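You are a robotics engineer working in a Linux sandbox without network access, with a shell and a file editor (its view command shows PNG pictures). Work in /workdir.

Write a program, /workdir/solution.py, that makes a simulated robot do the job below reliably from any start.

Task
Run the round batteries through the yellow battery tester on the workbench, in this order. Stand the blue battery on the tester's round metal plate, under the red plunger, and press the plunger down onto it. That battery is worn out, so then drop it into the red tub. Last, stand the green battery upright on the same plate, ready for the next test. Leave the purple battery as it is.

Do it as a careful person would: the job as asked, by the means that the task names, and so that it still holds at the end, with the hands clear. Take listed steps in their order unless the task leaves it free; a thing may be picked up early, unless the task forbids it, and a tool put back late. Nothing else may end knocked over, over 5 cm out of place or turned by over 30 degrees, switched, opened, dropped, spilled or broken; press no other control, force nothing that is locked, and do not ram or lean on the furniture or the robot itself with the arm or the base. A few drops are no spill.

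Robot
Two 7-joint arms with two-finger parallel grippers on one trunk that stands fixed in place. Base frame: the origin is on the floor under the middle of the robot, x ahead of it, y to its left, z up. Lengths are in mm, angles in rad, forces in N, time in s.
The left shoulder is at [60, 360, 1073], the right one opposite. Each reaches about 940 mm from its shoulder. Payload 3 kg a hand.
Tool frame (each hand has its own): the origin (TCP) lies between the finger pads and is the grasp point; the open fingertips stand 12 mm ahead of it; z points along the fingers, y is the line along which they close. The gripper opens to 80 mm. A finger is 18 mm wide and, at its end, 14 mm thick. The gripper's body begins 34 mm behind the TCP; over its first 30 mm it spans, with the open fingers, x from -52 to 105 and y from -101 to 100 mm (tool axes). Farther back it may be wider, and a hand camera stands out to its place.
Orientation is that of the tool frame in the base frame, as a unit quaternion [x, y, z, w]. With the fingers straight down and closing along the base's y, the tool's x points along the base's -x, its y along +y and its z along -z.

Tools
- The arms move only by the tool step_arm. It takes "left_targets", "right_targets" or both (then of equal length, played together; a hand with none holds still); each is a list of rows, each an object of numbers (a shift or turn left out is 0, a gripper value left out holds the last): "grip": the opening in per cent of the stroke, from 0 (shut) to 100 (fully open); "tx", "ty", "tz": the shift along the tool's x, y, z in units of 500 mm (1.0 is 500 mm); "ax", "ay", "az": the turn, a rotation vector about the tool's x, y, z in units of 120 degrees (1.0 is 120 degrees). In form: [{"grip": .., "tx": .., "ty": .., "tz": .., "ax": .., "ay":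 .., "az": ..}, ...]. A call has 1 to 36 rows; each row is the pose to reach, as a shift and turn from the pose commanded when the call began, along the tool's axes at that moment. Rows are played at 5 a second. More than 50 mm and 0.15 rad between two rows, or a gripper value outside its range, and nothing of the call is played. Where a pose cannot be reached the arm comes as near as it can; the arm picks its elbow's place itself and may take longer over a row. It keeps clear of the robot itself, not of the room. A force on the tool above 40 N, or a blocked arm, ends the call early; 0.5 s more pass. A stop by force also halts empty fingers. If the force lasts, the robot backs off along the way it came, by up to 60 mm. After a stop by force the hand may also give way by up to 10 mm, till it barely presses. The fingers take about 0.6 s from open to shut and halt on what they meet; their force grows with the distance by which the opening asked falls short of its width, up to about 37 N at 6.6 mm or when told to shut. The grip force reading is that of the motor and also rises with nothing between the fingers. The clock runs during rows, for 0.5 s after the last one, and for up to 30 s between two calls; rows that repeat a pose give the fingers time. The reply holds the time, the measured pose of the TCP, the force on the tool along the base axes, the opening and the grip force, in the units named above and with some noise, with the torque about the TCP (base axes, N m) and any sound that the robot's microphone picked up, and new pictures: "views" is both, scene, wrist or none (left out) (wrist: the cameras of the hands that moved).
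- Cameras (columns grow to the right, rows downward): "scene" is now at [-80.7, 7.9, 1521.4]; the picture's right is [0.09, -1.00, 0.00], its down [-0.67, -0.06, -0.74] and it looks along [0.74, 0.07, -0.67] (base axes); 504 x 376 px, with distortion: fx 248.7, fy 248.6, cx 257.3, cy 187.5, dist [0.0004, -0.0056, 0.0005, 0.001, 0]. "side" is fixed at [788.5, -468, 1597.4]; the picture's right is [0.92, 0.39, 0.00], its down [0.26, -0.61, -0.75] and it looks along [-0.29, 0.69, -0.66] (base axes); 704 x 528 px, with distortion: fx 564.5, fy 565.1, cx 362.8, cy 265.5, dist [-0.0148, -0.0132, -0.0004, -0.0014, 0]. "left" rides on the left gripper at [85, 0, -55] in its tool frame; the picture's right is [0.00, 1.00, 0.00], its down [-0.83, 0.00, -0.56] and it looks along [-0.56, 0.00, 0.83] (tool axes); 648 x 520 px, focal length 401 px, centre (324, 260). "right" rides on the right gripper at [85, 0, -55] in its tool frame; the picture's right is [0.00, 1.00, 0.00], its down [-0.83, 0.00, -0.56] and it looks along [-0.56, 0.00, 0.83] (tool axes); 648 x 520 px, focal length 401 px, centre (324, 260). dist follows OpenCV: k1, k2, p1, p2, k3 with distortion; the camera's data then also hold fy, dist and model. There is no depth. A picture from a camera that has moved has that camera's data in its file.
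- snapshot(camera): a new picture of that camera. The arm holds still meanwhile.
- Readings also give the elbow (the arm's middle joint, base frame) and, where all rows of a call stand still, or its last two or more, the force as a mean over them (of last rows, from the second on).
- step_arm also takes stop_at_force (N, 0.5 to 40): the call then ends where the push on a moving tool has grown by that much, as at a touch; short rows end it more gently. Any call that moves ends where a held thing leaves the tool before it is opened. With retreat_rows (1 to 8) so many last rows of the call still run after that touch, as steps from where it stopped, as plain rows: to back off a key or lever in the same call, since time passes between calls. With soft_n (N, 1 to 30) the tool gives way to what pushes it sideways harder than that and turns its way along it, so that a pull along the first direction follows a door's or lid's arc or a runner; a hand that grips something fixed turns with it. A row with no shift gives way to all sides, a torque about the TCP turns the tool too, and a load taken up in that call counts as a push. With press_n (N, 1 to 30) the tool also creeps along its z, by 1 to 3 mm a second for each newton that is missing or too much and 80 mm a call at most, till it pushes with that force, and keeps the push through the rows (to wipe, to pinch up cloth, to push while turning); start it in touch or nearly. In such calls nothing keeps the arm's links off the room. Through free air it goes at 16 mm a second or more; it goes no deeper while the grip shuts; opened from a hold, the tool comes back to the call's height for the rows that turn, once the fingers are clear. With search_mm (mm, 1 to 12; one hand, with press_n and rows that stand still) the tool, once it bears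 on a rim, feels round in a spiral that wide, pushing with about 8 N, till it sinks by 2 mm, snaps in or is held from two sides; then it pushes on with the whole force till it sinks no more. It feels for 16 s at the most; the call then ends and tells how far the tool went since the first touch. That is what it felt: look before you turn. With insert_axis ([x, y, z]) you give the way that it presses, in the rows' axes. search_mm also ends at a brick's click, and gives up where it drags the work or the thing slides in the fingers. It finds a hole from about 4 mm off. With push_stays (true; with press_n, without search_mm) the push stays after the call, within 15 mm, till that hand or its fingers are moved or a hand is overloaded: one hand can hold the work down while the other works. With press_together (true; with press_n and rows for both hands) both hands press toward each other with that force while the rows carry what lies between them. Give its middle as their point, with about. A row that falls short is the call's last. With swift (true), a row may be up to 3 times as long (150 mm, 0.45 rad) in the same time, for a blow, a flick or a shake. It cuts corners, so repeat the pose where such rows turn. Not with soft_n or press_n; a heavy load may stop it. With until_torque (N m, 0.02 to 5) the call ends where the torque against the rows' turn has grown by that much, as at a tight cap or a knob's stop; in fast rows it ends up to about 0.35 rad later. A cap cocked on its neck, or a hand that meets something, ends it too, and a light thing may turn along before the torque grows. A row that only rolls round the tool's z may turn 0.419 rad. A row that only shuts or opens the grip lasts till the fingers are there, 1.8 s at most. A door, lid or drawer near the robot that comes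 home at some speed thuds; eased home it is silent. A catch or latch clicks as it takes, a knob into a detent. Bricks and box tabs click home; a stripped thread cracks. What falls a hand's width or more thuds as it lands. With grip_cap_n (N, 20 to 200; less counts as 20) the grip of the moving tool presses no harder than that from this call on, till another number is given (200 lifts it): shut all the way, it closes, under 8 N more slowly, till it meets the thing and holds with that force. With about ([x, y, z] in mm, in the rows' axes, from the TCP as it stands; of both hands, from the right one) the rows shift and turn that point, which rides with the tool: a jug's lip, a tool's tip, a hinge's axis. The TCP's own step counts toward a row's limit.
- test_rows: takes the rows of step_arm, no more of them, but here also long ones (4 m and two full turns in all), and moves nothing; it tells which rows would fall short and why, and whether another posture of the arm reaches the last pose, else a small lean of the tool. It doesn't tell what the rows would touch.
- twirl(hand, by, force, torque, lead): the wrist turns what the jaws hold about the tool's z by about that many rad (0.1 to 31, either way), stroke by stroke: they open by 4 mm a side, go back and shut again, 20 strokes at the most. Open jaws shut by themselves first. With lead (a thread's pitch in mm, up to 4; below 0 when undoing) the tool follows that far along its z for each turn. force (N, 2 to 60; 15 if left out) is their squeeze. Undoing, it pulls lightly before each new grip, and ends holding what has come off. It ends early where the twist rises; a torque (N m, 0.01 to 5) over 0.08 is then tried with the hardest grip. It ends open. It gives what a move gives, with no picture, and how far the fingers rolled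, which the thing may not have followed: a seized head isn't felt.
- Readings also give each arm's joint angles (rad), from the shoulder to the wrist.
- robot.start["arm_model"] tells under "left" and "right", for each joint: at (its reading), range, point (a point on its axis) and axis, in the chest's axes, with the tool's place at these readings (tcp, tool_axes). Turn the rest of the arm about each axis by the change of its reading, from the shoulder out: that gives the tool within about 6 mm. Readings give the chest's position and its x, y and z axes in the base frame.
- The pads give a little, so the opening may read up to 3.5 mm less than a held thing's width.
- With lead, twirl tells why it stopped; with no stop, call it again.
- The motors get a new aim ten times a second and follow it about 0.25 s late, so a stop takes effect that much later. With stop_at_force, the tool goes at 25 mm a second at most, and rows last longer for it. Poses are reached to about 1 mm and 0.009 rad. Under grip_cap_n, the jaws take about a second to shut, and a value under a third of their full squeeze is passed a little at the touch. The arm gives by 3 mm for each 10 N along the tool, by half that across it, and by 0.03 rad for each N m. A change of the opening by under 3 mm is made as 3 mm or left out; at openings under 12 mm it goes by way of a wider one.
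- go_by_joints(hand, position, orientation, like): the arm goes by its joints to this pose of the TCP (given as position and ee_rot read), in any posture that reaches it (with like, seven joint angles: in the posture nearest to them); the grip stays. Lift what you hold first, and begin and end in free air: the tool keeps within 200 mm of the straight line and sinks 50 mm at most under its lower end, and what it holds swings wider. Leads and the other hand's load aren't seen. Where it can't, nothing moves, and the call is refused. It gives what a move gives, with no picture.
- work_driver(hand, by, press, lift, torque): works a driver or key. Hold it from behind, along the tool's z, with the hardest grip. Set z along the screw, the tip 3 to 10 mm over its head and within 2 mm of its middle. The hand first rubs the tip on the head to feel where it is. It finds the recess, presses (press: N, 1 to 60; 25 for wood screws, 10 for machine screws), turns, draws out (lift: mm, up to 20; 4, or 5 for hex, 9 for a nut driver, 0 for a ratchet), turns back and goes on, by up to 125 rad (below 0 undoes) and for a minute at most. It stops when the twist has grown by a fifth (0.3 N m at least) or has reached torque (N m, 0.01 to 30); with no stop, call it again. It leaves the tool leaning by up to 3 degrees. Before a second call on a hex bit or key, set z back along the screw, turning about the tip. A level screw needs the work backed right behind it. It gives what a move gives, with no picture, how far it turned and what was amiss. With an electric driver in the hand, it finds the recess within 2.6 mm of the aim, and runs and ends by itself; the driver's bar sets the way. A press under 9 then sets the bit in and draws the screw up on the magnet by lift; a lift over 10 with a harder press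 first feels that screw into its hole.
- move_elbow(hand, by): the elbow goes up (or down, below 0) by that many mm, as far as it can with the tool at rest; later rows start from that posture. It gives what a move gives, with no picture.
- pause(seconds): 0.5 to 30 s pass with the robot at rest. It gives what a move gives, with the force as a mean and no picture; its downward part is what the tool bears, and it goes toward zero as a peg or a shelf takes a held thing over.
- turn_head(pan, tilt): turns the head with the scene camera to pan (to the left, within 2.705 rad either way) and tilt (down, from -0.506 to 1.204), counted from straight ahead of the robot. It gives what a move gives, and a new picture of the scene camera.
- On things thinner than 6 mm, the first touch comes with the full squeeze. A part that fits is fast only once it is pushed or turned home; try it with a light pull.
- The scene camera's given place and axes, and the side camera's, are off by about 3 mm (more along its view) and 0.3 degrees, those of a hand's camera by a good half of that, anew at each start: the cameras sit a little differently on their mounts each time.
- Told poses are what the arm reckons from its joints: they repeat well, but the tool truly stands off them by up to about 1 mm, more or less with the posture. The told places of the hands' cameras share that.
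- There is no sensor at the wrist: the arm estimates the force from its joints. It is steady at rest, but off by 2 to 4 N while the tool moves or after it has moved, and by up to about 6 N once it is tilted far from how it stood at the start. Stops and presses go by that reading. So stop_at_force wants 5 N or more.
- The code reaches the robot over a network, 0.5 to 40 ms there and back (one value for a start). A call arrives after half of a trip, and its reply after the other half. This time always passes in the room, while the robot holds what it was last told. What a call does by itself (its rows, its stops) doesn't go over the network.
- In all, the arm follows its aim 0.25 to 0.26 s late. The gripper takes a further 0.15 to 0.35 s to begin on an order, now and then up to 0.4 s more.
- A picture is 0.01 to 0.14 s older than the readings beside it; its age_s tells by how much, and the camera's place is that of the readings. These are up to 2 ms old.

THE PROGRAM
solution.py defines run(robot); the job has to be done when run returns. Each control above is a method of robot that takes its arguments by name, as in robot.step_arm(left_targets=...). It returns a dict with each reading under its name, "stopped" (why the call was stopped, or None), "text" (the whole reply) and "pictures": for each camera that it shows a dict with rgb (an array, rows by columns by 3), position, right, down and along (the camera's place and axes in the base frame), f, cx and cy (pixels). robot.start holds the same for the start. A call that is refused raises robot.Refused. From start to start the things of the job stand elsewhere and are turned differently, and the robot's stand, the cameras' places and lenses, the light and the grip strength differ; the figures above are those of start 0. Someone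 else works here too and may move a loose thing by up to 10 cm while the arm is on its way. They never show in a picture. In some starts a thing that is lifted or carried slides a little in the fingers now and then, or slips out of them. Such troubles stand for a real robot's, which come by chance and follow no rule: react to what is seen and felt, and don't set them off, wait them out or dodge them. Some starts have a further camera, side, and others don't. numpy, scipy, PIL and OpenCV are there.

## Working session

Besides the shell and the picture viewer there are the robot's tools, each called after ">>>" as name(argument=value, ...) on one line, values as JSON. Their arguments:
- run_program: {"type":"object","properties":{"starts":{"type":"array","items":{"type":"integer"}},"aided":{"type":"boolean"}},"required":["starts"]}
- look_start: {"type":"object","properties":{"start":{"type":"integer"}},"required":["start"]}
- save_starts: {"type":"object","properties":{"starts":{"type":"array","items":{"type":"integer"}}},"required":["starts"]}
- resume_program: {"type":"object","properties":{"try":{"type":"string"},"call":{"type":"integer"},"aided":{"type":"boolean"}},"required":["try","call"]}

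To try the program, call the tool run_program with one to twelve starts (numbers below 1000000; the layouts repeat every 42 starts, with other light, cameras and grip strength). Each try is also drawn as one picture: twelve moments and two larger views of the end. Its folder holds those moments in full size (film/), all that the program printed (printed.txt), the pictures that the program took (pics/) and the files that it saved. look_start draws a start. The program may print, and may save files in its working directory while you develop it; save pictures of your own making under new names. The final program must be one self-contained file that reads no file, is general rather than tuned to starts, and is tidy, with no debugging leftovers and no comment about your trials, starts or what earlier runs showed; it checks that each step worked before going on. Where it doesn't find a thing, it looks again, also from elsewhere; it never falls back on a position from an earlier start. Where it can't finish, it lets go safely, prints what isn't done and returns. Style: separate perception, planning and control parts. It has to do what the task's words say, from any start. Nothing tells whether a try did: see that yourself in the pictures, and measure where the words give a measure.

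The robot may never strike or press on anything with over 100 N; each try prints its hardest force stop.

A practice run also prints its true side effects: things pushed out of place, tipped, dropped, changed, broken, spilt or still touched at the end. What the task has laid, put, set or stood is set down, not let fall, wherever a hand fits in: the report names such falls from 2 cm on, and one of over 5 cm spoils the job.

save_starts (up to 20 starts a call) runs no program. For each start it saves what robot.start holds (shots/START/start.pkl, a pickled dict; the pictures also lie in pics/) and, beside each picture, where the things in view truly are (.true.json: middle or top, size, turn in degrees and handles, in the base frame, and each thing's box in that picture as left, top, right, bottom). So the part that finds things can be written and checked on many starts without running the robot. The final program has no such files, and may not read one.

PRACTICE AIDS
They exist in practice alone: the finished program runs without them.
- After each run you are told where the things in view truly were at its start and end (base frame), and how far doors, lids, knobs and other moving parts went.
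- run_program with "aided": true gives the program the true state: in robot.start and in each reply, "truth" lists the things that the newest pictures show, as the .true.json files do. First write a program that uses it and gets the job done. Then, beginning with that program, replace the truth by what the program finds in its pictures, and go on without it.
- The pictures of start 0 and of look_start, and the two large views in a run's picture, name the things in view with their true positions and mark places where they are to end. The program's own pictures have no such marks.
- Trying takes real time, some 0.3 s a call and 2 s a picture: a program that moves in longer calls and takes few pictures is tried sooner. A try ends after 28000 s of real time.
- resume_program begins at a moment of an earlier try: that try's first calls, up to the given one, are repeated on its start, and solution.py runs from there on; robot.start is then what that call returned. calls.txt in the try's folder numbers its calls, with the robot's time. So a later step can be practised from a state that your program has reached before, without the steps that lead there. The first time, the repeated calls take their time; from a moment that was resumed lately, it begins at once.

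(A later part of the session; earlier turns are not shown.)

```bash
cd /workdir; sed -n 1,520p solution.py
```

```text
"""Run the blue and the green cell through the battery tester.

The file has five parts: the shapes of the things and the hand, perception (model fits in
the pictures of the hand cameras), planning (reach, clearance, choice of grasps), control
(guarded arm moves) and the job itself. Lengths are in mm and angles in rad.
"""
from collections import namedtuple
from functools import lru_cache
from itertools import combinations, islice, product

import cv2
import numpy as np
from scipy.optimize import minimize
from scipy.spatial.transform import Rotation

# ======================================================================================
# Shapes
# ======================================================================================

EX, EY, UP = np.eye(3)
HANDS = ("left", "right")
COLOURS = ("blue", "green", "purple")

# The usual height of a workbench. The true one is measured from the tester.
ROUGH_LEVEL = 900.0

# A cell's frame lies at its middle, with z toward the plus end.
CELL_RADIUS, CELL_HALF = 13.0, 25.0
WRAP_END, CAP_LEVEL = 13.0, 23.5

# The tester's frame lies on the bench under the plate, with x toward the post.
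TESTER_BOXES = {
    "base": ((-45, -27, 0), (45, 93, 21)),
    "display": ((0, 27, 21), (40, 87, 58)),
    "post": ((30, -5, 21), (40, 5, 107)),
    "plunger": ((-12, -10, 94), (42, 10, 102)),
}
PLATE_TOP, RING_RADII = 22.0, (12.5, 14.3)

# The tub's frame lies on the bench under its middle.
TUB_HEIGHT, TUB_RADII, TUB_WALL = 70.0, (38.0, 41.3), 3.0

# In the tool's frame: the camera, the fingertips' lower edge and the wrist joint.
CAMERA_PLACE = np.array([85.0, 0.0, -55.0])
FINGERTIP = np.array([-9.0, 0.0, 12.0])
WRIST_DEPTH = 207.0

# The forearm as balls: how far each lies to its inner side and back from the wrist; its radius.
FOREARM = np.array([(0, 0, 54), (80, 0, 52), (90, 70, 36), (82, 130, 34), (52, 180, 46),
                    (0, 220, 58), (0, 300, 58)], float)


class Pose(namedtuple("Pose", "p R")):
    """A frame: its origin, and its axes as the columns of a matrix."""

    def apply(self, points):
        return np.asarray(points, float) @ self.R.T + self.p

    def local(self, points):
        return (np.asarray(points, float) - self.p) @ self.R

    def inverse(self):
        return Pose(-self.p @ self.R, self.R.T)

    def shifted(self, by):
        return Pose(self.p + by, self.R)

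    def __matmul__(self, other):
        return Pose(self.apply(other.p), self.R @ other.R)

    @property
    def axis(self):
        return self.R[:, 2]

    @property
    def yaw(self):
        return bearing(self.R[:, 0])

    @property
    def tilt(self):
        return np.arccos(np.clip(self.R[2, 2], -1, 1))


def other_hand(hand):
    return HANDS[1 - HANDS.index(hand)]


def length(vector):
    return float(np.linalg.norm(vector))


def unit(vector):
    return np.asarray(vector, float) / length(vector)


def turn(rotation_vector):
    return Rotation.from_rotvec(rotation_vector).as_matrix()


def turn_between(start, end):
    """The rotation vector, in the axes of start, that turns start into end."""
    return Rotation.from_matrix(start.T @ end).as_rotvec()


def heading(yaw):
    return np.array([np.cos(yaw), np.sin(yaw), 0.0])


def upright(point, yaw=0.0):
    return Pose(np.asarray(point, float), turn(UP * yaw))


def along(point, axis):
    """A frame with the given z whose y is level."""
    side = np.cross(UP, axis)
    side = unit(side) if length(side) > 1e-6 else EY
    return Pose(np.asarray(point, float), np.column_stack([np.cross(side, axis), side, axis]))


def bearing(vector):
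    return np.arctan2(vector[1], vector[0])


def level_distance(one, other):
    return length(one[:2] - other[:2])


def circle(count):
    return np.linspace(0, 2 * np.pi, count, endpoint=False)


def level_grid(half, count):
    return [EX * x + EY * y for x, y in product(np.linspace(-half, half, count), repeat=2)]


def centres(low, high, spacing):
    """The middles of equal pieces of an interval, and the pieces' length."""
    count = max(1, round((high - low) / spacing))
    return low + (np.arange(count) + 0.5) * (high - low) / count, (high - low) / count


def held_by_ends(load):
    """Whether a cell, given in the tool's frame, has its ends toward the pads."""
    return abs(load.axis[1]) > 0.7


def held_width(load):
    return CELL_HALF + CAP_LEVEL + 0.5 if held_by_ends(load) else 2 * CELL_RADIUS


def gripped(load):
    """Where a cell between the fingers gets to as they centre it and square it to the pads."""
    if held_by_ends(load):
        axis, side = EY * np.sign(load.axis[1]), EX
    else:
        axis, side = unit(load.axis * (1, 0, 1)), EY
    return Pose(load.p * (1, 0, 1), np.column_stack([np.cross(side, axis), side, axis]))


def cell_outline(shrink=0.0):
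    """Points on a cell's side, in its frame."""
    return np.array([heading(angle) * (CELL_RADIUS - shrink) + UP * z for angle in circle(12)
                     for z in np.linspace(shrink - CELL_HALF, CELL_HALF - shrink, 7)])


def distances(name, points):
    """How far points, given in a thing's frame, lie outside that thing."""
    if name == "tester":
        return np.min([np.linalg.norm(np.maximum(low - points, points - high).clip(0), axis=1)
                       for low, high in TESTER_BOXES.values()], axis=0)
    radii, z = np.hypot(points[:, 0], points[:, 1]), points[:, 2]
    if name == "tub":
        wall = np.interp(z, (0, TUB_HEIGHT), TUB_RADII) - TUB_WALL / 2
        return np.hypot((np.abs(radii - wall) - TUB_WALL / 2).clip(0), (z - TUB_HEIGHT).clip(0))
    return np.hypot((radii - CELL_RADIUS).clip(0), (np.abs(z) - CELL_HALF).clip(0))
# ======================================================================================
# Perception
# ======================================================================================

# Shades as log(red/green), log(green/blue) and log brightness, with the bench at WOOD.
WOOD = np.array([0.21, 0.38, 0.0])
PALETTE = {
    "wood": [WOOD, (0.25, 0.43, -0.4), (0.28, 0.48, -0.75), (0.15, 0.32, 0.15)],
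    "yellow": [(0.04, 0.55, 0.3), (0.1, 0.75, 0.2), (0.2, 0.85, 0.05), (0.24, 1.2, -0.05),
               (0.3, 0.95, -0.4), (0.33, 1.5, -0.45)],
    "red": [(0.62, 0.07, 0.0), (1.0, 0.08, -0.3), (1.35, 0.1, -0.8), (0.9, 0.25, -0.6),
            (1.3, 0.42, -0.7)],
    "blue": [(-0.08, -0.24, -0.3), (-0.02, -0.2, -0.65), (-0.28, -0.4, -0.5),
             (-0.7, -0.5, -0.5)],
    "green": [(-0.14, 0.35, -0.45), (-0.12, 0.7, -0.8), (-0.5, 0.95, -0.9), (-0.5, 0.6, -0.5),
              (-0.08, 0.8, -0.4), (-0.08, 1.25, -0.45)],
    "purple": [(0.3, -0.27, -0.45), (0.65, -0.65, -0.7)],
    "bare": [(0.02, 0.04, 0.45), (0.04, 0.06, 0.1), (0.1, 0.17, 0.1), (0.07, 0.09, -0.35),
             (0.14, 0.15, -0.2)],
    "dark": [(0.05, 0.07, -0.95), (0.08, 0.1, -1.6), (0.22, 0.4, -1.35), (0.22, 0.7, -1.1)],
    "teal": [(-0.5, 0.05, -0.5), (-1.0, 0.05, -0.6)],
}
SHADE_WEIGHTS = np.array([1.0, 1.0, 0.45], np.float32)

# Per material: how much each colour speaks for it, and the colours of things that may hide it.
# Every other colour speaks against it.
MATERIALS = {
    "housing": ({"yellow": 1}, ("red", "bare", "blue", "green")),
    "black": ({"dark": 1}, ("red", "bare", "blue", "green")),
    "plunger": ({"red": 1}, ()),
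    "tub": ({"red": 1}, ("bare", "blue", "green", "dark")),
    "metal": ({"bare": 1}, ("red",)),
    **{colour: ({colour: 1, "bare": 0.5}, ("red", "dark")) for colour in COLOURS},
    "mirror": ({"bare": 1}, ("red",)),
    "held metal": ({"bare": 1}, ()),
    "held mirror": ({"bare": 1}, ()),
    "held wrap": ({"blue": 1, "green": 1, "bare": 0.5}, ()),
}

Patch = namedtuple("Patch", "material points normals areas")

# score: the evidence covered (px); match: its mean, at best 1; shown: the share that is in view.
Fit = namedtuple("Fit", "pose score match shown")


class View:
    """A picture of a hand camera, sorted into colours."""

    def __init__(self, picture, tool, opening):
        self.camera = Pose(np.asarray(picture["position"], float), np.column_stack(
            [picture["right"], picture["down"], picture["along"]]))
        self.focal = picture["f"]
        self.centre = np.array([picture["cx"], picture["cy"]]) - 0.5
        self.size = np.array(picture["rgb"].shape[1::-1])
        self.colours = self._sort_colours(picture["rgb"])
        self.bench = self._bench_mask()
        self.tool, self.free, self._evidence = tool, np.ones(self.bench.shape, np.float32), {}
        for side in (-1, 1):
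            self.hide(tool.apply([
                (x, side * (opening / 2 + y), z) for x in (-11, 11)
                for y, z in ((-1, 13), (16, 13), (-1, -10), (4, -40), (30, -40))]))

    @staticmethod
    def _sort_colours(rgb):
        smooth = cv2.GaussianBlur(rgb.astype(np.float32), (0, 0), 0.7) + 8
        red, green, blue = np.log(smooth).transpose(2, 0, 1)
        shades = np.dstack([red - green, green - blue, np.log(smooth.mean(axis=2))])
        sample = shades[::4, ::4].reshape(-1, 3)
        wooden = np.linalg.norm(sample[:, :2] - WOOD[:2], axis=1) < 0.2
        shades += (WOOD - np.median(sample[wooden] if wooden.any() else sample, axis=0))
        planes = (shades * SHADE_WEIGHTS).transpose(2, 0, 1).copy()
        weights = {}
        for name, references in PALETTE.items():
            gaps = [sum((plane - value) ** 2 for plane, value in zip(planes, reference))
                    for reference in np.array(references, np.float32) * SHADE_WEIGHTS]
            weights[name] = (np.min(gaps, axis=0) + 1e-3) ** -3
        total = sum(weights.values())
        return {name: weight / total for name, weight in weights.items()}

    def _bench_mask(self):
        """The convex outline of the largest stretch of wood, tester and tub."""
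        ground = sum(self.colours[name] for name in ("wood", "yellow", "red")) > 0.5
        ground = cv2.morphologyEx(ground.astype(np.uint8), cv2.MORPH_OPEN, np.ones((25, 25)))
        outlines, _ = cv2.findContours(ground, cv2.RETR_EXTERNAL, cv2.CHAIN_APPROX_SIMPLE)
        mask = np.zeros_like(ground)
        if outlines:
            cv2.fillConvexPoly(mask, cv2.convexHull(max(outlines, key=cv2.contourArea)), 1)
        return mask

    def outline(self, points):
        """The mask of the pixels that something with these corners takes up."""
        pixels = self.project(points).round().astype(np.int32)
        return cv2.fillConvexPoly(np.zeros_like(self.free), cv2.convexHull(pixels), 1)

    def hide(self, points):
        self.free *= 1 - self.outline(points)
        self._evidence = {}

    def project(self, points):
        local = self.camera.local(points)
        return self.centre + self.focal * local[..., :2] / np.maximum(local[..., 2:], 1.0)

    def scale(self, point):
        """Pixels per mm at a point."""
        return self.focal / max(self.camera.local(point)[2], 1.0)

    def shows(self, point):
        pixel = self.project(point)
        return bool(np.all(pixel >= 0) and np.all(pixel < self.size))

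    def ray(self, pixel):
        return unit(self.camera.R @ np.append((pixel - self.centre) / self.focal, 1.0))

    def meet(self, ray, level):
        return self.camera.p + ray * (level - self.camera.p[2]) / ray[2]

    def evidence(self, material, blur):
        """Two blurred maps: from -1 (not this material) to 1 (it is), and where that is known."""
        key = material, round(2 * np.log2(max(blur, 0.7)))
        if key not in self._evidence:
            votes, covers = MATERIALS[material]
            told = 1 - sum((self.colours[name] for name in covers), np.zeros_like(self.free))
            vote = sum((1 + weight) * self.colours[name] for name, weight in votes.items()) - told
            maps = np.dstack([vote * self.free, told * self.free])
            self._evidence[key] = cv2.GaussianBlur(maps, (0, 0), 2 ** (key[1] / 2))
        return self._evidence[key]

    def bare_radii(self, points):
        """How far (mm) there is nothing but wood round each of some points on the bench."""
        wood = np.pad((self.colours["wood"] * self.free > 0.3) * self.bench, 1)
        radii = cv2.distanceTransform(cv2.medianBlur(wood, 3), cv2.DIST_L2, 3)
        columns, rows = np.clip(self.project(points) + 1, 0, self.size + 1).astype(int).T
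        return radii[rows, columns] * self.camera.local(points)[:, 2] / self.focal

    def blobs(self, colour, level, areas, gap):
        """Rays to the patches of a colour on the bench whose area (mm2) at a level is in range."""
        mask = (self.colours[colour] * self.free > 0.6) * self.bench
        mask = cv2.morphologyEx(mask, cv2.MORPH_OPEN, np.ones((2, 2)))
        span = int(gap * self.focal / max(self.camera.p[2] - level, 100.0)) | 1
        mask = cv2.morphologyEx(mask, cv2.MORPH_CLOSE, np.ones((span, span)))
        _, _, stats, middles = cv2.connectedComponentsWithStats(mask)
        found = []
        for area, middle in zip(stats[1:, cv2.CC_STAT_AREA], middles[1:]):
            ray = self.ray(middle)
            if ray[2] < -0.3:
                area = area / self.scale(self.meet(ray, level)) ** 2 * (ray @ self.camera.axis)
                if areas[0] < area < areas[1]:
                    found.append((area, ray))
        return [ray for _, ray in sorted(found, key=lambda blob: -blob[0])[:5]]


def box_patches(material, box, spacing, faces=None):
    """Surface samples of a box's faces (each an axis and a side), without its underside."""
    patches = []
    for axis, side in faces or [(0, 0), (0, 1), (1, 0), (1, 1), (2, 1)]:
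        grids = [centres(box[0][k], box[1][k], spacing) if k != axis else ([box[side][k]], 1)
                 for k in range(3)]
        points = np.array(list(product(*(grid[0] for grid in grids))), float)
        normals = np.tile(np.eye(3)[axis] * (2 * side - 1), (len(points), 1))
        areas = np.full(len(points), np.prod([grid[1] for grid in grids]))
        patches.append(Patch(material, points, normals, areas))
    return patches


def round_patch(material, start, end, spacing):
    """Surface samples of a line from (radius, z) to (radius, z), swept round the z axis."""
    start, run = np.array(start, float), np.subtract(end, start)
    steps, width = centres(0, length(run), spacing)
    outward, upward = unit([run[1], -run[0]])
    points, normals, areas = [], [], []
    for radius, z in start + np.outer(steps, unit(run)):
        arcs, arc = centres(0, 2 * np.pi * radius, spacing)
        spokes = np.array([heading(angle) for angle in arcs / radius])
        points.append(spokes * radius + UP * z)
        normals.append(spokes * outward + UP * upward)
        areas.append(np.full(len(arcs), arc * width))
    return Patch(material, np.vstack(points), np.vstack(normals), np.concatenate(areas))


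def keep(patch, chosen):
    return Patch(patch.material, patch.points[chosen], patch.normals[chosen], patch.areas[chosen])


class Model:
    """A thing's surface as samples, one patch for each material."""

    def __init__(self, patches, spacing):
        self.spacing, self.patches = spacing, []
        for material in dict.fromkeys(patch.material for patch in patches):
            parts = zip(*(patch[1:] for patch in patches if patch.material == material))
            self.patches.append(Patch(material, *map(np.concatenate, parts)))

    def seen_from(self, eye, pose, tester):
        """The samples of the thing in a pose that the tester doesn't hide from an eye."""
        if tester is None:
            return self.patches
        patches = []
        for patch in self.patches:
            start = tester.local(pose.apply(patch.points + 2.0 * patch.normals))
            free = np.ones(len(start), bool)
            for box in TESTER_BOXES.values():
                hits = (np.array(box)[:, None] - start) / (tester.local(eye) - start + 1e-9)
                free &= hits.min(axis=0).max(axis=1).clip(0) >= hits.max(axis=0).min(axis=1)
            patches.append(keep(patch, free))
        return [patch for patch in patches if len(patch.points)]


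def cell_model(wrap, band, end, spacing):
    radius, foot = CELL_RADIUS, -CELL_HALF
    return Model([round_patch(end, (0, foot), (radius, foot), spacing),
                  round_patch(wrap, (radius, foot), (radius, WRAP_END), spacing),
                  round_patch(band, (radius, WRAP_END), (radius, CAP_LEVEL), spacing),
                  round_patch(end, (radius, CAP_LEVEL), (0, CAP_LEVEL), spacing)], spacing)


def tester_model(spacing):
    def rounded(name, lift=0.0, by=0.8):
        low, high = np.array(TESTER_BOXES[name], float)
        return low + (by, by, lift), high - by

    deck = TESTER_BOXES["base"][1][2]
    base = [keep(patch, np.hypot(*patch.points[:, :2].T) > RING_RADII[1] + spacing / 2)
            for patch in box_patches("housing", rounded("base", lift=4), spacing)]
    display = box_patches("housing", rounded("display"), spacing, [(0, 1), (1, 0), (1, 1), (2, 1)])
    ring = round_patch("black", (RING_RADII[1], deck), (RING_RADII[0], deck), spacing)
    plunger = box_patches("plunger", rounded("plunger", 0.3, 0.3), spacing / 1.5)
    return Model(base + display + plunger + [ring], spacing)


def tub_model(spacing):
    foot, rim = (TUB_RADII[0], 0), (TUB_RADII[1], TUB_HEIGHT)
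    return Model([round_patch("tub", foot, rim, spacing),
                  round_patch("tub", rim, (0, TUB_HEIGHT), spacing)], spacing)


# Each thing has a coarse model for the search and a fine one for the measurement.
MODELS = {
    "tester": [tester_model(spacing) for spacing in (8, 2.5)],
    "tub": [tub_model(spacing) for spacing in (8, 3)],
    "held": [cell_model("held wrap", "held metal", "held mirror", spacing)
             for spacing in (3, 1.2)],
    **{colour: [cell_model(colour, "metal", "mirror", spacing) for spacing in (4, 1.5)]
       for colour in COLOURS},
}


def overlap(patches, blur, view, origins, axes):
    """Per pose, in px: the evidence that the patches cover, their area in view and in all."""
    turns = (view.camera.R.T @ axes).transpose(0, 2, 1)
    shifts = view.camera.local(origins)[:, None]
    eyes = np.einsum("hij,hi->hj", axes, view.camera.p - origins)
    sums = np.zeros((len(origins), 3))
    for material, points, normals, areas in patches:
        local = points @ turns + shifts
        zoom = view.focal / np.maximum(local[..., 2], 20.0)
        facing = (eyes @ normals.T - np.sum(points * normals, axis=1)).clip(0)
        weights = facing * areas * zoom ** 3 / view.focal
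        if material.endswith("mirror"):  # a cell's end is bright only where it mirrors the ceiling
            drops = view.camera.p[2] - origins[:, 2:] - axes[:, 2] @ points.T
            weights *= 2 * facing * (axes[:, 2] @ normals.T) > drops
        pixels = (local[..., :2] * zoom[..., None] + view.centre).astype(np.float32)
        values = cv2.remap(view.evidence(material, blur), pixels, None, cv2.INTER_LINEAR)
        sums[:, :2] += np.einsum("hp,hpc->hc", weights, values)
        sums[:, 2] += weights.sum(axis=1)
    return sums


def best_guess(name, views, poses):
    """That one of many rough poses of a thing which suits the views best."""
    model = MODELS[name][0]
    origins, axes = (np.array(part) for part in zip(*poses))
    scores = sum(overlap(model.patches, 0.7 * model.spacing * view.scale(origins[0]), view,
                         origins, axes)[:, 0] for view in views)
    return poses[np.argmax(scores)]


def refine(name, views, pose, slides, turns=(), stages=(0, 1), tester=None):
    """Slide a thing along and turn it about the given directions till it suits the views best."""
    freedoms = np.array([np.r_[slide, 0, 0, 0] for slide in slides]
                        + [np.r_[0, 0, 0, np.multiply(axis, 0.03)] for axis in turns])
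    for model in (MODELS[name][stage] for stage in stages):
        layers = [(model.seen_from(view.camera.p, pose, pose if name == "tester" else tester),
                   0.5 * model.spacing * view.scale(pose.p), view) for view in views]

        def moved(amounts, start=pose):
            twist = amounts @ freedoms
            return Pose(start.p + twist[:3], turn(twist[3:]) @ start.R)

        def overlaps(trial, layers=layers):
            return sum(overlap(*layer, trial.p[None], trial.R[None])[0] for layer in layers)

        simplex = np.vstack([np.zeros(len(freedoms)), np.eye(len(freedoms)) * model.spacing * 0.7])
        result = minimize(lambda amounts: -overlaps(moved(amounts))[0], simplex[0],
                          method="Nelder-Mead", options={
                              "initial_simplex": simplex, "xatol": model.spacing / 40,
                              "fatol": np.inf, "maxfev": 400})
        pose = moved(result.x)
    score, seen, whole = overlaps(pose)
    return Fit(pose, score, score / max(seen, 1.0), seen / max(whole, 1.0))


def likeliest(fits):
    """Of several readings of the same pixels, the one that explains most."""
    return sorted(fits, key=lambda fit: fit.score)[-1:]


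def best_fit(fits, match, shown):
    good = [fit for fit in fits if fit.match >= match and fit.shown >= shown]
    return max(good, key=lambda fit: fit.match * fit.shown, default=None)


def plunger_shows(views, tester):
    """Whether the plunger is seen where it belongs, which tells the tester's front and back."""
    patches = [patch for patch in MODELS["tester"][1].patches if patch.material == "plunger"]
    sums = (overlap(patches, 1.0, view, tester.p[None], tester.R[None])[0] for view in views)
    return any(score > 0.3 * whole for score, _, whole in sums)


def find_tester(views, level):
    """The tester's fit, or None. The bench's level need only be known roughly."""
    middle, fits = np.mean(TESTER_BOXES["base"], axis=0) * (1, 1, 0), []
    for view in views:
        for ray in view.blobs("yellow", level + 30, (3000, 25000), gap=25):
            spot = view.meet(ray, level + 30) - UP * 30
            seeing = [other for other in views if other is view or other.shows(spot)]
            readings = []
            for yaws in circle(32).reshape(8, 4):
                guess = best_guess("tester", [view], [
                    Pose(spot + shift - axes @ middle, axes)
                    for axes in turn(np.outer(yaws, UP)) for shift in level_grid(24, 5)])
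                readings.append(refine("tester", seeing, guess, [EX, EY, UP], [UP], stages=[0]))
            fits += [refine("tester", seeing, fit.pose, [EX, EY, UP], [UP])
                     for fit in likeliest(readings)]
    return best_fit([fit for fit in fits if plunger_shows(views, fit.pose)], 0.75, 0.5)


def find_tub(views, level):
    fits = []
    for view in views:
        for ray in view.blobs("red", level + 45, (2200, 14000), gap=6):
            spot = view.meet(ray, level + 45) - UP * 45
            guess = best_guess("tub", [view], [upright(spot + by) for by in level_grid(30, 7)])
            fits.append(refine("tub", [view], guess, [EX, EY]))
    return best_fit(fits, 0.75, 0.6)
```

View /workdir/runs/025_start2017/film.png

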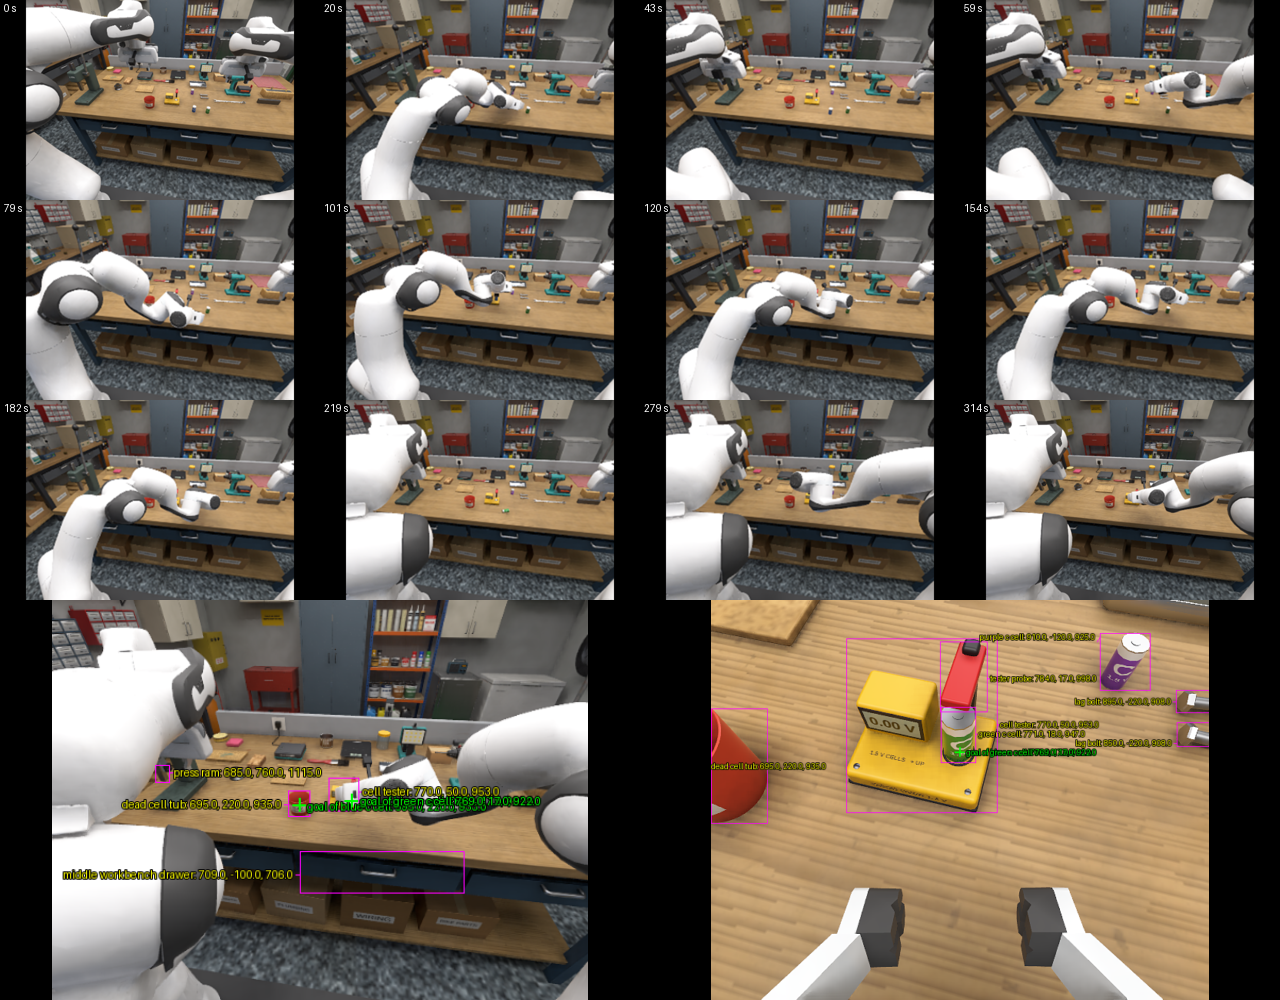

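```bash
cd /workdir; sed -n 520,1100p solution.py
```

```text
def is_standing(cell):
    return cell.tilt < 0.05


def refine_resting(colour, views, cell, tester=None):
    """Refine a cell's place and, unless it stands on an end, its heading."""
    turns = [] if abs(cell.axis[2]) > 0.99 else [UP]
    return refine(colour, views, cell, [EX, EY], turns, tester=tester)


def cell_rays(colour, view, world):
    return view.blobs(colour, world.level + 20, (60, 2200), gap=12)


def find_cell(colour, views, world):
    """The fit of a cell that stands or lies on the bench or the tester, or None."""
    rests = ([UP], CELL_HALF), ([-UP], CELL_HALF), ([heading(a) for a in circle(16)], CELL_RADIUS)
    fits = []
    for view in views:
        for ray in cell_rays(colour, view, world):
            readings = []
            for floor, (axes, height) in product(world.floors(), rests):
                spot = view.meet(ray, floor + 16) - UP * 16
                if world.floor_under(spot) == floor:
                    guess = best_guess(colour, [view], [
                        along(spot + shift + UP * height, axis)
                        for axis in axes for shift in level_grid(15, 5)])
                    readings.append(refine_resting(colour, [view], guess, world.tester))
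            fits += likeliest(fit for fit in readings if world.has_room(fit.pose))
    return best_fit(fits, 0.6, 0.6)


def crossings(colour, views, world):
    """The points near the bench at which two views both show a patch of a colour."""
    for one, other in combinations(views, 2):
        for ray, cross in product(cell_rays(colour, one, world), cell_rays(colour, other, world)):
            near, far = np.linalg.lstsq(np.column_stack([ray, -cross]),
                                        other.camera.p - one.camera.p, rcond=None)[0]
            ends = one.camera.p + near * ray, other.camera.p + far * cross
            point = np.mean(ends, axis=0)
            if length(ends[0] - ends[1]) < 15 and -10 < point[2] - world.level < 90:
                yield point


def measure_cell(colour, views, world):
    """The fit of a cell in any attitude, from views that see it from different sides, or None."""
    resting = [refine_resting(colour, views, fit.pose, world.tester)
               for fit in (find_cell(colour, [view], world) for view in views) if fit]
    starts = [fit.pose for fit in likeliest(resting)]
    for point, pitches in product(crossings(colour, views, world), ((0.4, 0.9), (1.3, 1.8, 2.3))):
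        axes = [np.sin(pitch) * heading(yaw) + np.cos(pitch) * UP
                for pitch in pitches for yaw in circle(16)]
        starts.append(best_guess(colour, views, [
            along(point + 5 * axis + shift + UP * rise, axis)
            for axis in axes for shift in level_grid(6, 3) for rise in (-10, -3)]))
    leaning = [refine(colour, views, start, [EX, EY, UP], start.R.T[:2], tester=world.tester)
               for start in starts]
    leaning = [fit._replace(score=fit.score * 0.93, pose=along(fit.pose.p, fit.pose.axis))
               for fit in leaning if world.has_room(fit.pose) and world.props_up(colour, fit.pose)]
    return best_fit(likeliest(resting + leaning), 0.5, 0.4)


def measure_hold(view, load):
    """How a cell sits in the fingers (its pose in the tool's frame), as far as the view tells."""
    slid = refine("held", [view], view.tool @ load, view.tool.R.T)
    turned = refine("held", [view], slid.pose, view.tool.R.T, [view.tool.R[:, 1]])
    fit = turned if turned.score > 1.12 * slid.score else slid
    at_the_pads = distances("held", fit.pose.local([view.tool.p]))[0] < 8
    return view.tool.inverse() @ fit.pose if fit.match > 0.6 and at_the_pads else load


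def find_in_tub(view, tub):
    """A rough fit of a cell that shows through the tub's opening, or None."""
    if not view.shows(tub.p + UP * TUB_HEIGHT):
        return None
    opening = view.outline(tub.apply(
        [heading(angle) * (TUB_RADII[0] - 4) + UP * TUB_HEIGHT for angle in circle(24)]))
    contents = sum(view.colours[name] for name in ("blue", "purple", "bare")) * view.free > 0.5
    cell, pixels = tub.shifted(UP * (TUB_WALL + CELL_HALF)), np.sum(opening * contents)
    return Fit(cell, pixels, 1.0, 1.0) if pixels > 150 * view.scale(cell.p) ** 2 else None


class World:
    """What is known of the bench and the things on it."""

    def __init__(self):
        self.level, self.level_weight = ROUGH_LEVEL, 0.0
        self.poses = {}
        self.last_places = {}
        self.grid = np.array(list(product(range(400, 1100, 30), range(-600, 600, 30))), float)
        self.bare = np.zeros(len(self.grid), bool)

    @property
    def tester(self):
        return self.poses.get("tester")

    def floors(self):
        return self.level, self.level + PLATE_TOP

    def over_tester(self, point):
        low, high = np.array(TESTER_BOXES["base"])[:, :2]
        local = self.tester.local(point)[:2] if self.tester else np.inf
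        return bool(np.all((low < local) & (local < high)))

    def over_tub(self, point):
        return "tub" in self.poses and level_distance(point, self.poses["tub"].p) < TUB_RADII[0]

    def floor_under(self, point):
        return self.floors()[self.over_tester(point)]

    def has_room(self, cell):
        """Whether a cell can be in a pose without sinking into the bench or the tester."""
        core = cell.apply(cell_outline(shrink=4))
        if self.tester and distances("tester", self.tester.local(core)).min() == 0:
            return False
        return core[:, 2].min() > self.level

    def props_up(self, colour, cell):
        """Whether there is a thing for a cell in this pose to lean on."""
        outline = cell.apply(cell_outline())
        return any(distances(name, pose.local(outline)).min() < 4
                   for name, pose in self.poses.items() if name != colour)

    def bench_grid(self):
        return np.column_stack([self.grid, np.full(len(self.grid), self.level)])

    def bare_spots(self):
        return self.bench_grid()[self.bare]

    def moved_since(self, poses):
        """The things that have turned up or been moved since things stood in these poses."""
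        return {name: pose for name, pose in self.poses.items()
                if name not in poses or length(pose.p - poses[name].p) > 10}

    def forget(self, name):
        if name in self.poses:
            self.last_places[name] = self.poses.pop(name).p

    def observe(self, views, names):
        """Measure those of the named things that the views show, and tell which they are."""
        seen = set()
        for name in names:
            fit = self._measure(name, views)
            if fit:
                seen.add(name)
            if fit and not self._is_glimpse(name, fit, views):
                self.poses[name] = self._levelled(fit, views) if name == "tester" else fit.pose
        for view in views:
            self.bare |= view.bare_radii(self.bench_grid()) > 40
        return seen

    def _is_glimpse(self, name, fit, views):
        """Whether a fit only confirms a thing's place, as it is seen in part or at a flat angle."""
        unmoved = name in self.poses and length(fit.pose.p - self.poses[name].p) < 12
        flat = all(unit(view.camera.p - fit.pose.p)[2] < 0.65 for view in views)
        return unmoved and (flat or fit.shown < (0.8 if name == "tester" else 0.5))

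    def _levelled(self, fit, views):
        """Average the bench's level over the tester's fits, and set all things on that level."""
        self.level_weight += fit.score ** 2
        rise = (fit.pose.p[2] - self.level) * fit.score ** 2 / self.level_weight
        self.level += rise
        self.poses.update({name: pose.shifted(UP * rise) for name, pose in self.poses.items()})
        views = [view for view in views if view.shows(fit.pose.p)] or views
        start = fit.pose.shifted(UP * (self.level - fit.pose.p[2]))
        return refine("tester", views, start, [EX, EY], [UP], stages=[1]).pose

    def _measure(self, name, views):
        """A thing's fit where it was or, if that is in doubt, wherever it explains much more."""
        known = self._follow(name, views)
        match, glimpse = (0.7, 0.3) if name in COLOURS else (0.8, 0.12)
        if known and known.match > match:
            enough = glimpse if self._is_glimpse(name, known, views) else 0.5
            return known if known.shown > enough else None
        found = self._find(name, views)
        if name in COLOURS and known and known.match > 0.5 and known.shown > 0.5:
            return found if found and found.score > 1.25 * known.score else known
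        return found

    def _follow(self, name, views):
        pose = self.poses.get(name)
        views = [view for view in views if pose and view.shows(pose.p + UP * 10)]
        if not views:
            return None
        if name == "tester":
            return refine(name, views, pose, [EX, EY, UP], [UP])
        if name == "tub":
            return refine(name, views, upright([*pose.p[:2], self.level]), [EX, EY])
        if is_standing(pose):
            pose = Pose(np.array([*pose.p[:2], self.floor_under(pose.p) + CELL_HALF]), pose.R)
        return refine_resting(name, views, pose, self.tester)

    def _find(self, name, views):
        if name == "tester":
            return find_tester(views, self.level)
        if name == "tub":
            return find_tub(views, self.level)
        lost = name == "blue" and name not in self.poses and "tub" in self.poses
        return lost and find_in_tub(views[0], self.poses["tub"]) or find_cell(name, views, self)


# ======================================================================================
# Planning
# ======================================================================================

# The hand holds a cell from the side, leaning, so that both fit under the plunger.
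USUAL_LEAN = np.radians(57)
# Seen from the tester's front, the hand comes in at this angle, between display and post.
ENTRY_ANGLE = np.radians(37)
STROKE = 80.0
SLIGHT, NARROW, WIDE = 5, 12, 38  # openings beyond a cell's width
MARGINS = (6.0, 4.0, 2.0)
# The forearm stays this high over the bench: at least over flat clutter, if it can over all things.
LEAST_HEADROOM, AMPLE_HEADROOM = 25.0, 75.0

# lean: from the cell's axis; height: of the TCP over the cell's foot; back: behind its axis;
# twist: about the tool's z, where a quarter turn brings the pads to the cell's ends.
Grasp = namedtuple("Grasp", "lean height back twist", defaults=[0.0])
USUAL_GRASPS = [Grasp(USUAL_LEAN, 35, 3), Grasp(np.radians(64), 37, 5),
                Grasp(np.radians(48), 39, 4)]
OTHER_GRASPS = [Grasp(side * lean, height, 4 * np.sin(side * lean)) for height in (30, 20, 41, 10)
                for lean in np.radians([90, 75, 105, 45, 120, 20, 135, 160]) for side in (1, -1)]
END_GRASPS = [Grasp(np.pi / 2, CELL_HALF, back, side * np.pi / 2)
              for back in (4, 7) for side in (1, -1)]
# For a cell in a tight place: with the fingertips only, or askew, so that closing turns the cell.
TIGHT_HOLDS = ((25, 8, 0), (38, 8, 0), (12, 8, 0),
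               (25, 4, 0.45), (25, 4, -0.45), (25, 8, 0.45), (25, 8, -0.45))
TIGHT_GRASPS = [Grasp(side * lean, height, side * back, twist)
                for height, back, twist in TIGHT_HOLDS
                for lean in np.radians([90, 70, 110]) for side in (1, -1)]
TIGHT_GRASPS += [grasp._replace(twist=grasp.twist + skew)
                 for grasp in END_GRASPS for skew in (0.3, -0.3)]

# path: the way in, up to the grasp; out: the way out; ahead: the way on to the cell's goal.
Pick = namedtuple("Pick", "hand opening path out ahead")


def tool_axes(yaw, lean):
    """The tool's axes when its camera faces along a heading and it leans that way from plumb."""
    z = np.sin(lean) * heading(yaw) - np.cos(lean) * UP
    x = np.cos(lean) * heading(yaw) + np.sin(lean) * UP
    return np.column_stack([x, np.cross(z, x), z])


def grasp_pose(grasp, roll):
    """The tool's pose in the frame of the cell."""
    return Pose(UP * (grasp.height - CELL_HALF) - grasp.back * heading(roll),
                tool_axes(roll, grasp.lean) @ turn(UP * grasp.twist))


def standing_lean(load):
    """The tool's lean at which its load stands upright."""
    return np.arctan2(load.axis[0], -load.axis[2])


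def opening_for(load, spare):
    return round(min(held_width(load) + spare, STROKE))


def resting_leans(load):
    """The tool's leans at which its load stands or lies, each with the height of its middle."""
    if held_by_ends(load):
        return [(0.0, CELL_RADIUS), (0.6, CELL_RADIUS)]
    lean = standing_lean(load)
    rests = (lean, CELL_HALF), (lean - np.pi / 2, CELL_RADIUS), (lean + np.pi / 2, CELL_RADIUS)
    return [rest for rest in rests if np.cos(rest[0]) > 0.4]


def backward(pose):
    """The level direction in which the fingers draw off."""
    ahead = unit(np.cross(UP, pose.R[:, 1]))
    return -ahead if ahead @ pose.axis > 0 else ahead


def holding(load, point, axes):
    """The tool's pose with these axes that puts the middle of its load at a point."""
    return Pose(point - axes @ load.p, axes)


def between(start, end, step, swing):
    """Even steps, no longer than step (mm) and swing (rad), from one pose to another."""
    rotation = turn_between(start.R, end.R)
    count = int(np.ceil(max(length(end.p - start.p) / step, length(rotation) / swing, 1)))
    return [Pose(start.p + share * (end.p - start.p), start.R @ turn(share * rotation))
            for share in np.arange(1, count + 1) / count]


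def sampled(path, step=10.0, swing=0.1):
    return [pose for leg in zip(path, path[1:]) for pose in between(*leg, step, swing)]


def box_skin(low, high, spacing):
    """Points on a box, each with a radius of nought."""
    lines = [np.linspace(a, b, int(np.ceil(abs(b - a) / spacing)) + 1) for a, b in zip(low, high)]
    points = np.array(list(product(*lines, [0.0])))
    return points[np.any((points[:, :3] == low) | (points[:, :3] == high), axis=1)]


@lru_cache(maxsize=None)
def hand_body(opening):
    """The hand as points and balls (x, y, z, radius)."""
    sections = (0, 14, -8, 12), (0, 20, -22, -12), (2, 26, -36, -26)
    finger = np.vstack([box_skin((-9, opening / 2 + inner, low), (9, opening / 2 + outer, top), 5)
                        for inner, outer, low, top in sections])
    parts = [finger, finger * (1, -1, 1, 1)]
    parts += [box_skin((-17, -101, -44), (17, 101, -36), 9),
              box_skin((-28, -101, -95), (28, 101, -50), 16),
              box_skin((-52, -25, -95), (-22, 25, -45), 10),
              box_skin(CAMERA_PLACE - 13, CAMERA_PLACE + 13, 13),
              [(0, 0, z, 45) for z in (-120, -160, -200)]]
    return np.vstack(parts)


def cell_body(load, shrink=0.0):
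    points = load.apply(cell_outline(shrink))
    return np.column_stack([points, np.zeros(len(points))])


def laden_body(opening, load):
    body = hand_body(round(opening))
    return np.vstack([body, cell_body(load)]) if load else body


class Chain:
    """An arm's joints as the robot describes them."""

    def __init__(self, start, hand):
        model = start["arm_model"][hand]
        chest = Pose(np.array(start["chest position"]), np.transpose(start["chest axes"]))
        self.zero = np.array(model["at"])
        self.low, self.high = np.transpose(model["range"]) + [[0.1], [-0.1]]
        self.low[3] = max(self.low[3], 0.65)  # the elbow stays bent
        self.middle, self.half = (self.high + self.low) / 2, (self.high - self.low) / 2
        self.points, self.axes = chest.apply(model["point"]), np.array(model["axis"]) @ chest.R.T
        self.tool = chest @ Pose(np.array(model["tcp"]), np.transpose(model["tool_axes"]))
        self.shoulder, self.inward = self.points[0], -1 if hand == "left" else 1
        self.seeds = np.array(list(product(
            [0.3], [0.4], (-0.9, 0, 0.9), [1.6], (-2.2, -1, 0, 1, 2.2), [0.6], (-2.5, -0.8, 0.9))))

    def forward(self, postures):
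        """Per posture: the TCP, the tool's axes, and a point on and the direction of each joint."""
        turns, shifts = np.tile(np.eye(3), (len(postures), 1, 1)), np.zeros((len(postures), 3))
        points, axes = [], []
        for point, axis, angles in zip(self.points, self.axes, (postures - self.zero).T):
            points.append(turns @ point + shifts)
            axes.append(turns @ axis)
            turns = turns @ turn(np.outer(angles, axis))
            shifts = points[-1] - turns @ point
        return (turns @ self.tool.p + shifts, turns @ self.tool.R,
                np.stack(points, axis=1), np.stack(axes, axis=1))

    def forearm(self, postures):
        """Per posture: the middles of the forearm's balls."""
        _, _, points, axes = self.forward(postures)
        back = axes[:, 4] * np.sign(np.sum(axes[:, 4] * (points[:, 3] - points[:, 5]), 1))[:, None]
        return points[:, 5:6] + FOREARM[:, :2] @ np.stack([self.inward * axes[:, 5], back], axis=1)

    def solve(self, postures, pose, rounds, centring):
        """Bring postures to a pose of the tool; also tell which got there, with the elbow up."""
        low, high = np.minimum(self.low, postures), np.maximum(self.high, postures)
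        for _ in range(rounds):
            tcps, turns, points, axes = self.forward(postures)
            errors = np.hstack([(pose.p - tcps) / 300, Rotation.from_matrix(
                pose.R @ turns.transpose(0, 2, 1)).as_rotvec()])[..., None]
            effects = np.dstack([np.cross(axes, tcps[:, None] - points) / 300, axes])
            jacobians = effects.transpose(0, 2, 1)
            ease = -centring * ((postures - self.middle) / self.half)[..., None] ** 3
            steps = (ease + effects @ np.linalg.solve(
                jacobians @ effects + 1e-3 * np.eye(6), errors - jacobians @ ease))[..., 0]
            steps /= np.maximum(np.abs(steps).max(axis=1, keepdims=True) / 0.4, 1)
            postures = np.clip(postures + steps, low, high)
        there = np.linalg.norm(errors[..., 0], axis=1) < 0.015
        return postures, there & (points[:, 3, 2] > self.shoulder[2])

    def may_reach(self, pose):
        return length(pose.p - WRIST_DEPTH * pose.axis - self.shoulder) < 805

    def starts(self, pose):
        """Different postures for a pose of the tool."""
        postures, there = self.solve(self.seeds, pose, 30, centring=0.1)
        return postures[there][np.unique(postures[there].round(), axis=0, return_index=True)[1]]

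    def trails(self, postures, path):
        """The postures through which the arm follows a path from each start; and which keep up."""
        trails, good = [postures], np.ones(len(postures), bool)
        for pose in sampled(path, step=40, swing=0.2):
            postures, there = self.solve(postures, pose, 4, centring=0.02)
            trails.append(postures)
            good &= there
        return np.stack(trails, axis=1), good


class Planner:
    """Ways for the hands that are clear of the known things and within reach."""

    def __init__(self, world, start):
        self.world = world
        self.chains = {hand: Chain(start, hand) for hand in HANDS}

    # ---- room and reach

    def clearance(self, body, poses, things, floor):
        """The least gap between a body in these poses and the things or a floor over the bench."""
        points = np.concatenate([pose.apply(body[:, :3]) for pose in poses])
        gaps = [points[:, 2] - self.world.level - floor]
        gaps += [distances(name, pose.local(points)) for name, pose in things.items()]
        return np.min(np.min(gaps, axis=0) - np.tile(body[:, 3], len(poses)))

    def is_clear(self, body, path, things, margin):
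        """Whether a body keeps a margin from the things, and off the bench, along a path."""
        floor = 1.5 - margin
        return (self.clearance(body, path[-1:], things, floor) >= margin
                and self.clearance(body, sampled(path[:1] + path), things, floor) >= margin)

    def others(self, colour):
        return {name: pose for name, pose in self.world.poses.items() if name != colour}

    def headroom(self, hand, postures):
        """Per posture: the forearm's height over the bench, or nought if it comes near a thing."""
        balls, radii = self.chains[hand].forearm(postures.reshape(-1, 7)), FOREARM[:, 2]
        rooms = balls[..., 2] - radii - self.world.level
        for name, pose in self.world.poses.items():
            gaps = distances(name, pose.local(balls.reshape(-1, 3))).reshape(rooms.shape) - radii
            rooms[gaps < 15] = 0.0
        return rooms.min(axis=1).reshape(postures.shape[:-1])

    def postures(self, hand, path):
        """Postures from which an arm can follow a path, each with its headroom, the best first."""
        joints = self.chains[hand]
        starts = joints.starts(path[0]) if all(map(joints.may_reach, path)) else []
        if not len(starts):
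            return []
        trails, good = joints.trails(starts, path)
        rooms = self.headroom(hand, trails).min(axis=1).clip(max=AMPLE_HEADROOM) * good
        strains = np.mean(((trails - joints.middle) / joints.half) ** 4, axis=(1, 2))
        return [(starts[index], rooms[index]) for index in np.argsort(200 * strains - rooms)
                if rooms[index] >= LEAST_HEADROOM]

    def entries(self, hand, path):
        """Poses aloft from which an arm can follow a path, each with a posture and its headroom."""
        if all(map(self.chains[hand].may_reach, path)):
            for top in self.aloft(hand, path[0]):
                postures = self.postures(hand, [top] + path)
                if postures:
                    return [(top, *posture) for posture in postures]
        return []

    def reaches(self, hand, path):
        return bool(self.entries(hand, path))

    def suits(self, hand, posture, route, path, room=LEAST_HEADROOM):
        """Whether a posture leads safely along a route, then along a path with some headroom."""
        joints = self.chains[hand]
        way, arrives = joints.trails(posture[None], route)
        trail, follows = joints.trails(way[:, -1], route[-1:] + path)
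        rooms = self.headroom(hand, way[0])
        return bool(arrives[0] and follows[0] and rooms.min() >= min(LEAST_HEADROOM, rooms[0] - 5)
                    and self.headroom(hand, trail[0]).min() >= room)

    def stays_clear(self, hand, posture, body, path, moved):
        """Whether a path that has been begun still has room for the forearm and for the hand."""
        trail, _ = self.chains[hand].trails(posture[None], path)
        return (self.headroom(hand, trail).min() > 12
                and self.clearance(body, path[:1] + sampled(path), moved, floor=-20) > 2)

    def easy_yaw(self, hand, point):
        """The heading from which a hand best comes at a point."""
        natural = bearing(point - self.chains[hand].shoulder)
        if self.world.tester is None:
            return natural
        entry = self.world.tester.yaw + ENTRY_ANGLE
        if self.world.over_tester(point):
            return entry
        return natural + np.clip(bearing(heading(entry - natural)) / 3, -0.4, 0.4)

    # ---- free moves

    def route(self, start, goal, body):
        """The lowest way from one pose to another with room to spare."""
        def room(poses):
            return self.clearance(body, poses, self.world.poses, floor=20)

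        needed = min(15.0, room([start]) - 0.5, room([goal]) - 0.5)
        for height in self.world.level + np.array([0, 100, 135, 170, 210]):
            corners = [pose.shifted(UP * (height - pose.p[2]))
                       for pose in (start, goal) if pose.p[2] < height - 5]
            if room(sampled([start] + corners + [goal], step=15)) >= needed:
                break
        return corners + [goal]

    def aloft(self, hand, pose):
        """Poses over the given one, high enough for a move by the joints, ever nearer the robot."""
        top = pose.shifted(UP * max(self.world.level + 235 - pose.p[2], 0))
        inward = unit((self.chains[hand].shoulder - top.p) * (1, 1, 0))
        return [top.shifted(inward * by) for by in (0, 110)]

    def escape(self, pose, body):
        """The roomiest way out of a tight place."""
        back = backward(pose) * 70
        ways = [[UP * 70], [back, back + UP * 70], [pose.axis * -100]]
        paths = [[pose.shifted(by) for by in way] for way in ways]
        return max(paths, key=lambda path: min(5.0, self.clearance(
            body, sampled([pose] + path)[1:], self.world.poses, floor=-5)))

    def rest_pose(self, hand, pose):
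        """A pose out of the other arm's way, with the hand turned as little as can be."""
        shoulder = self.chains[hand].shoulder
        place = np.array([shoulder[0] + 360, shoulder[1] * 1.25, self.world.level + 330])
        return Pose(place, tool_axes(0.0 if pose.R[0, 0] > 0 else np.pi, 0.0))

    def lookout(self, hand, point, yaw, distance, body):
        """A pose from which the hand's camera looks at a point along a heading, or None."""
        steep = self.world.over_tub(point)
        slant, leans = (0.1, (0.7, 0.5)) if steep else (0.6, (USUAL_LEAN, 0.85))
        for away, lean in product((distance, distance + 50), leans):
            camera, axes = point - away * tool_axes(yaw, slant)[:, 2], tool_axes(yaw, lean)
            pose = Pose(camera - axes @ CAMERA_PLACE, axes)
            if self.is_clear(body, [pose], self.world.poses, 20) and self.reaches(hand, [pose]):
                return pose
        return None

    def search_points(self):
        """Points that cover the part of the bench within reach."""
        return [np.array([x, y, self.world.level]) for x in (720, 900)
                for y in (0, -280, 280, -540, 540)]

    # ---- putting down

    def can_place(self, path, load, things, margin, spare=NARROW):
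        """Whether a held cell, and the hand that lets go of it, keep clear along a path."""
        return (self.is_clear(hand_body(opening_for(load, spare)), path, things, margin)
                and self.is_clear(cell_body(load), path[:-1], things, margin))

    def onto_plate(self, hand, load, things):
        """Ways to stand a held cell on the plate, coming in level under the plunger."""
        tester, lean = self.world.tester, standing_lean(load)
        if held_by_ends(load) or not 0.7 < lean < 1.2:
            return
        angles = sorted(np.radians(np.arange(-59, 100, 4)), key=lambda a: abs(a - ENTRY_ANGLE))
        ends = [holding(load, tester.p + UP * (PLATE_TOP + CELL_HALF),
                        tool_axes(tester.yaw + angle, lean)) for angle in angles]
        paths = [[end.shifted(backward(end) * out + UP * rise)
                  for out, rise in ((105, 45), (60, 10), (0, 10), (0, 0))] for end in ends]
        for margin in MARGINS[1:]:
            tight = []
            for path in paths:
                if not self.can_place(path, load, things, margin):
                    tight.append(path)
                elif self.reaches(hand, path):
                    yield path
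            paths = tight

    def into_tub(self, hand, load, things):
        """Ways to bring a held cell into the tub, each as deep as the hand allows."""
        tub = self.world.poses["tub"]
        for lean, swing in product((0.4, 0.65, USUAL_LEAN), (0, -0.4, 0.4, -0.8)):
            axes = tool_axes(self.easy_yaw(hand, tub.p) + swing, lean)
            over = holding(load, tub.p + UP * (TUB_HEIGHT + 50), axes)
            back = backward(over) * np.sin(lean)
            paths = ([over.shifted(by) for by in (back * 120 + UP * 15, back * 50, 0, -UP * depth)]
                     for depth in range(74, 24, -4))
            path = next((p for p in paths if self.can_place(p, load, things, 2.5, SLIGHT)), None)
            if path and self.reaches(hand, path):
                yield path

    def onto_bench(self, hand, load, things):
        """Ways to put a held cell on a bare spot: standing, or lying with its plus end near."""
        tester, handy = self.world.tester, self.search_points()[0]
        if tester:
            handy = tester.p - 160 * heading(tester.yaw + ENTRY_ANGLE)
        spots = [spot for spot in self.world.bare_spots() if all(
            distances(name, pose.local([spot + UP * 10]))[0] > 70 for name, pose in things.items())]
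        for spot in sorted(spots, key=lambda spot: length(spot - handy))[:30:3]:
            ahead = heading(self.easy_yaw(hand, spot))
            for lean, height in resting_leans(load):
                ends = [holding(load, spot + UP * height, tool_axes(yaw, lean))
                        for yaw in circle(12)]
                ends.sort(key=lambda end: ahead @ (
                    backward(end) if height == CELL_HALF else (end @ load).axis))
```

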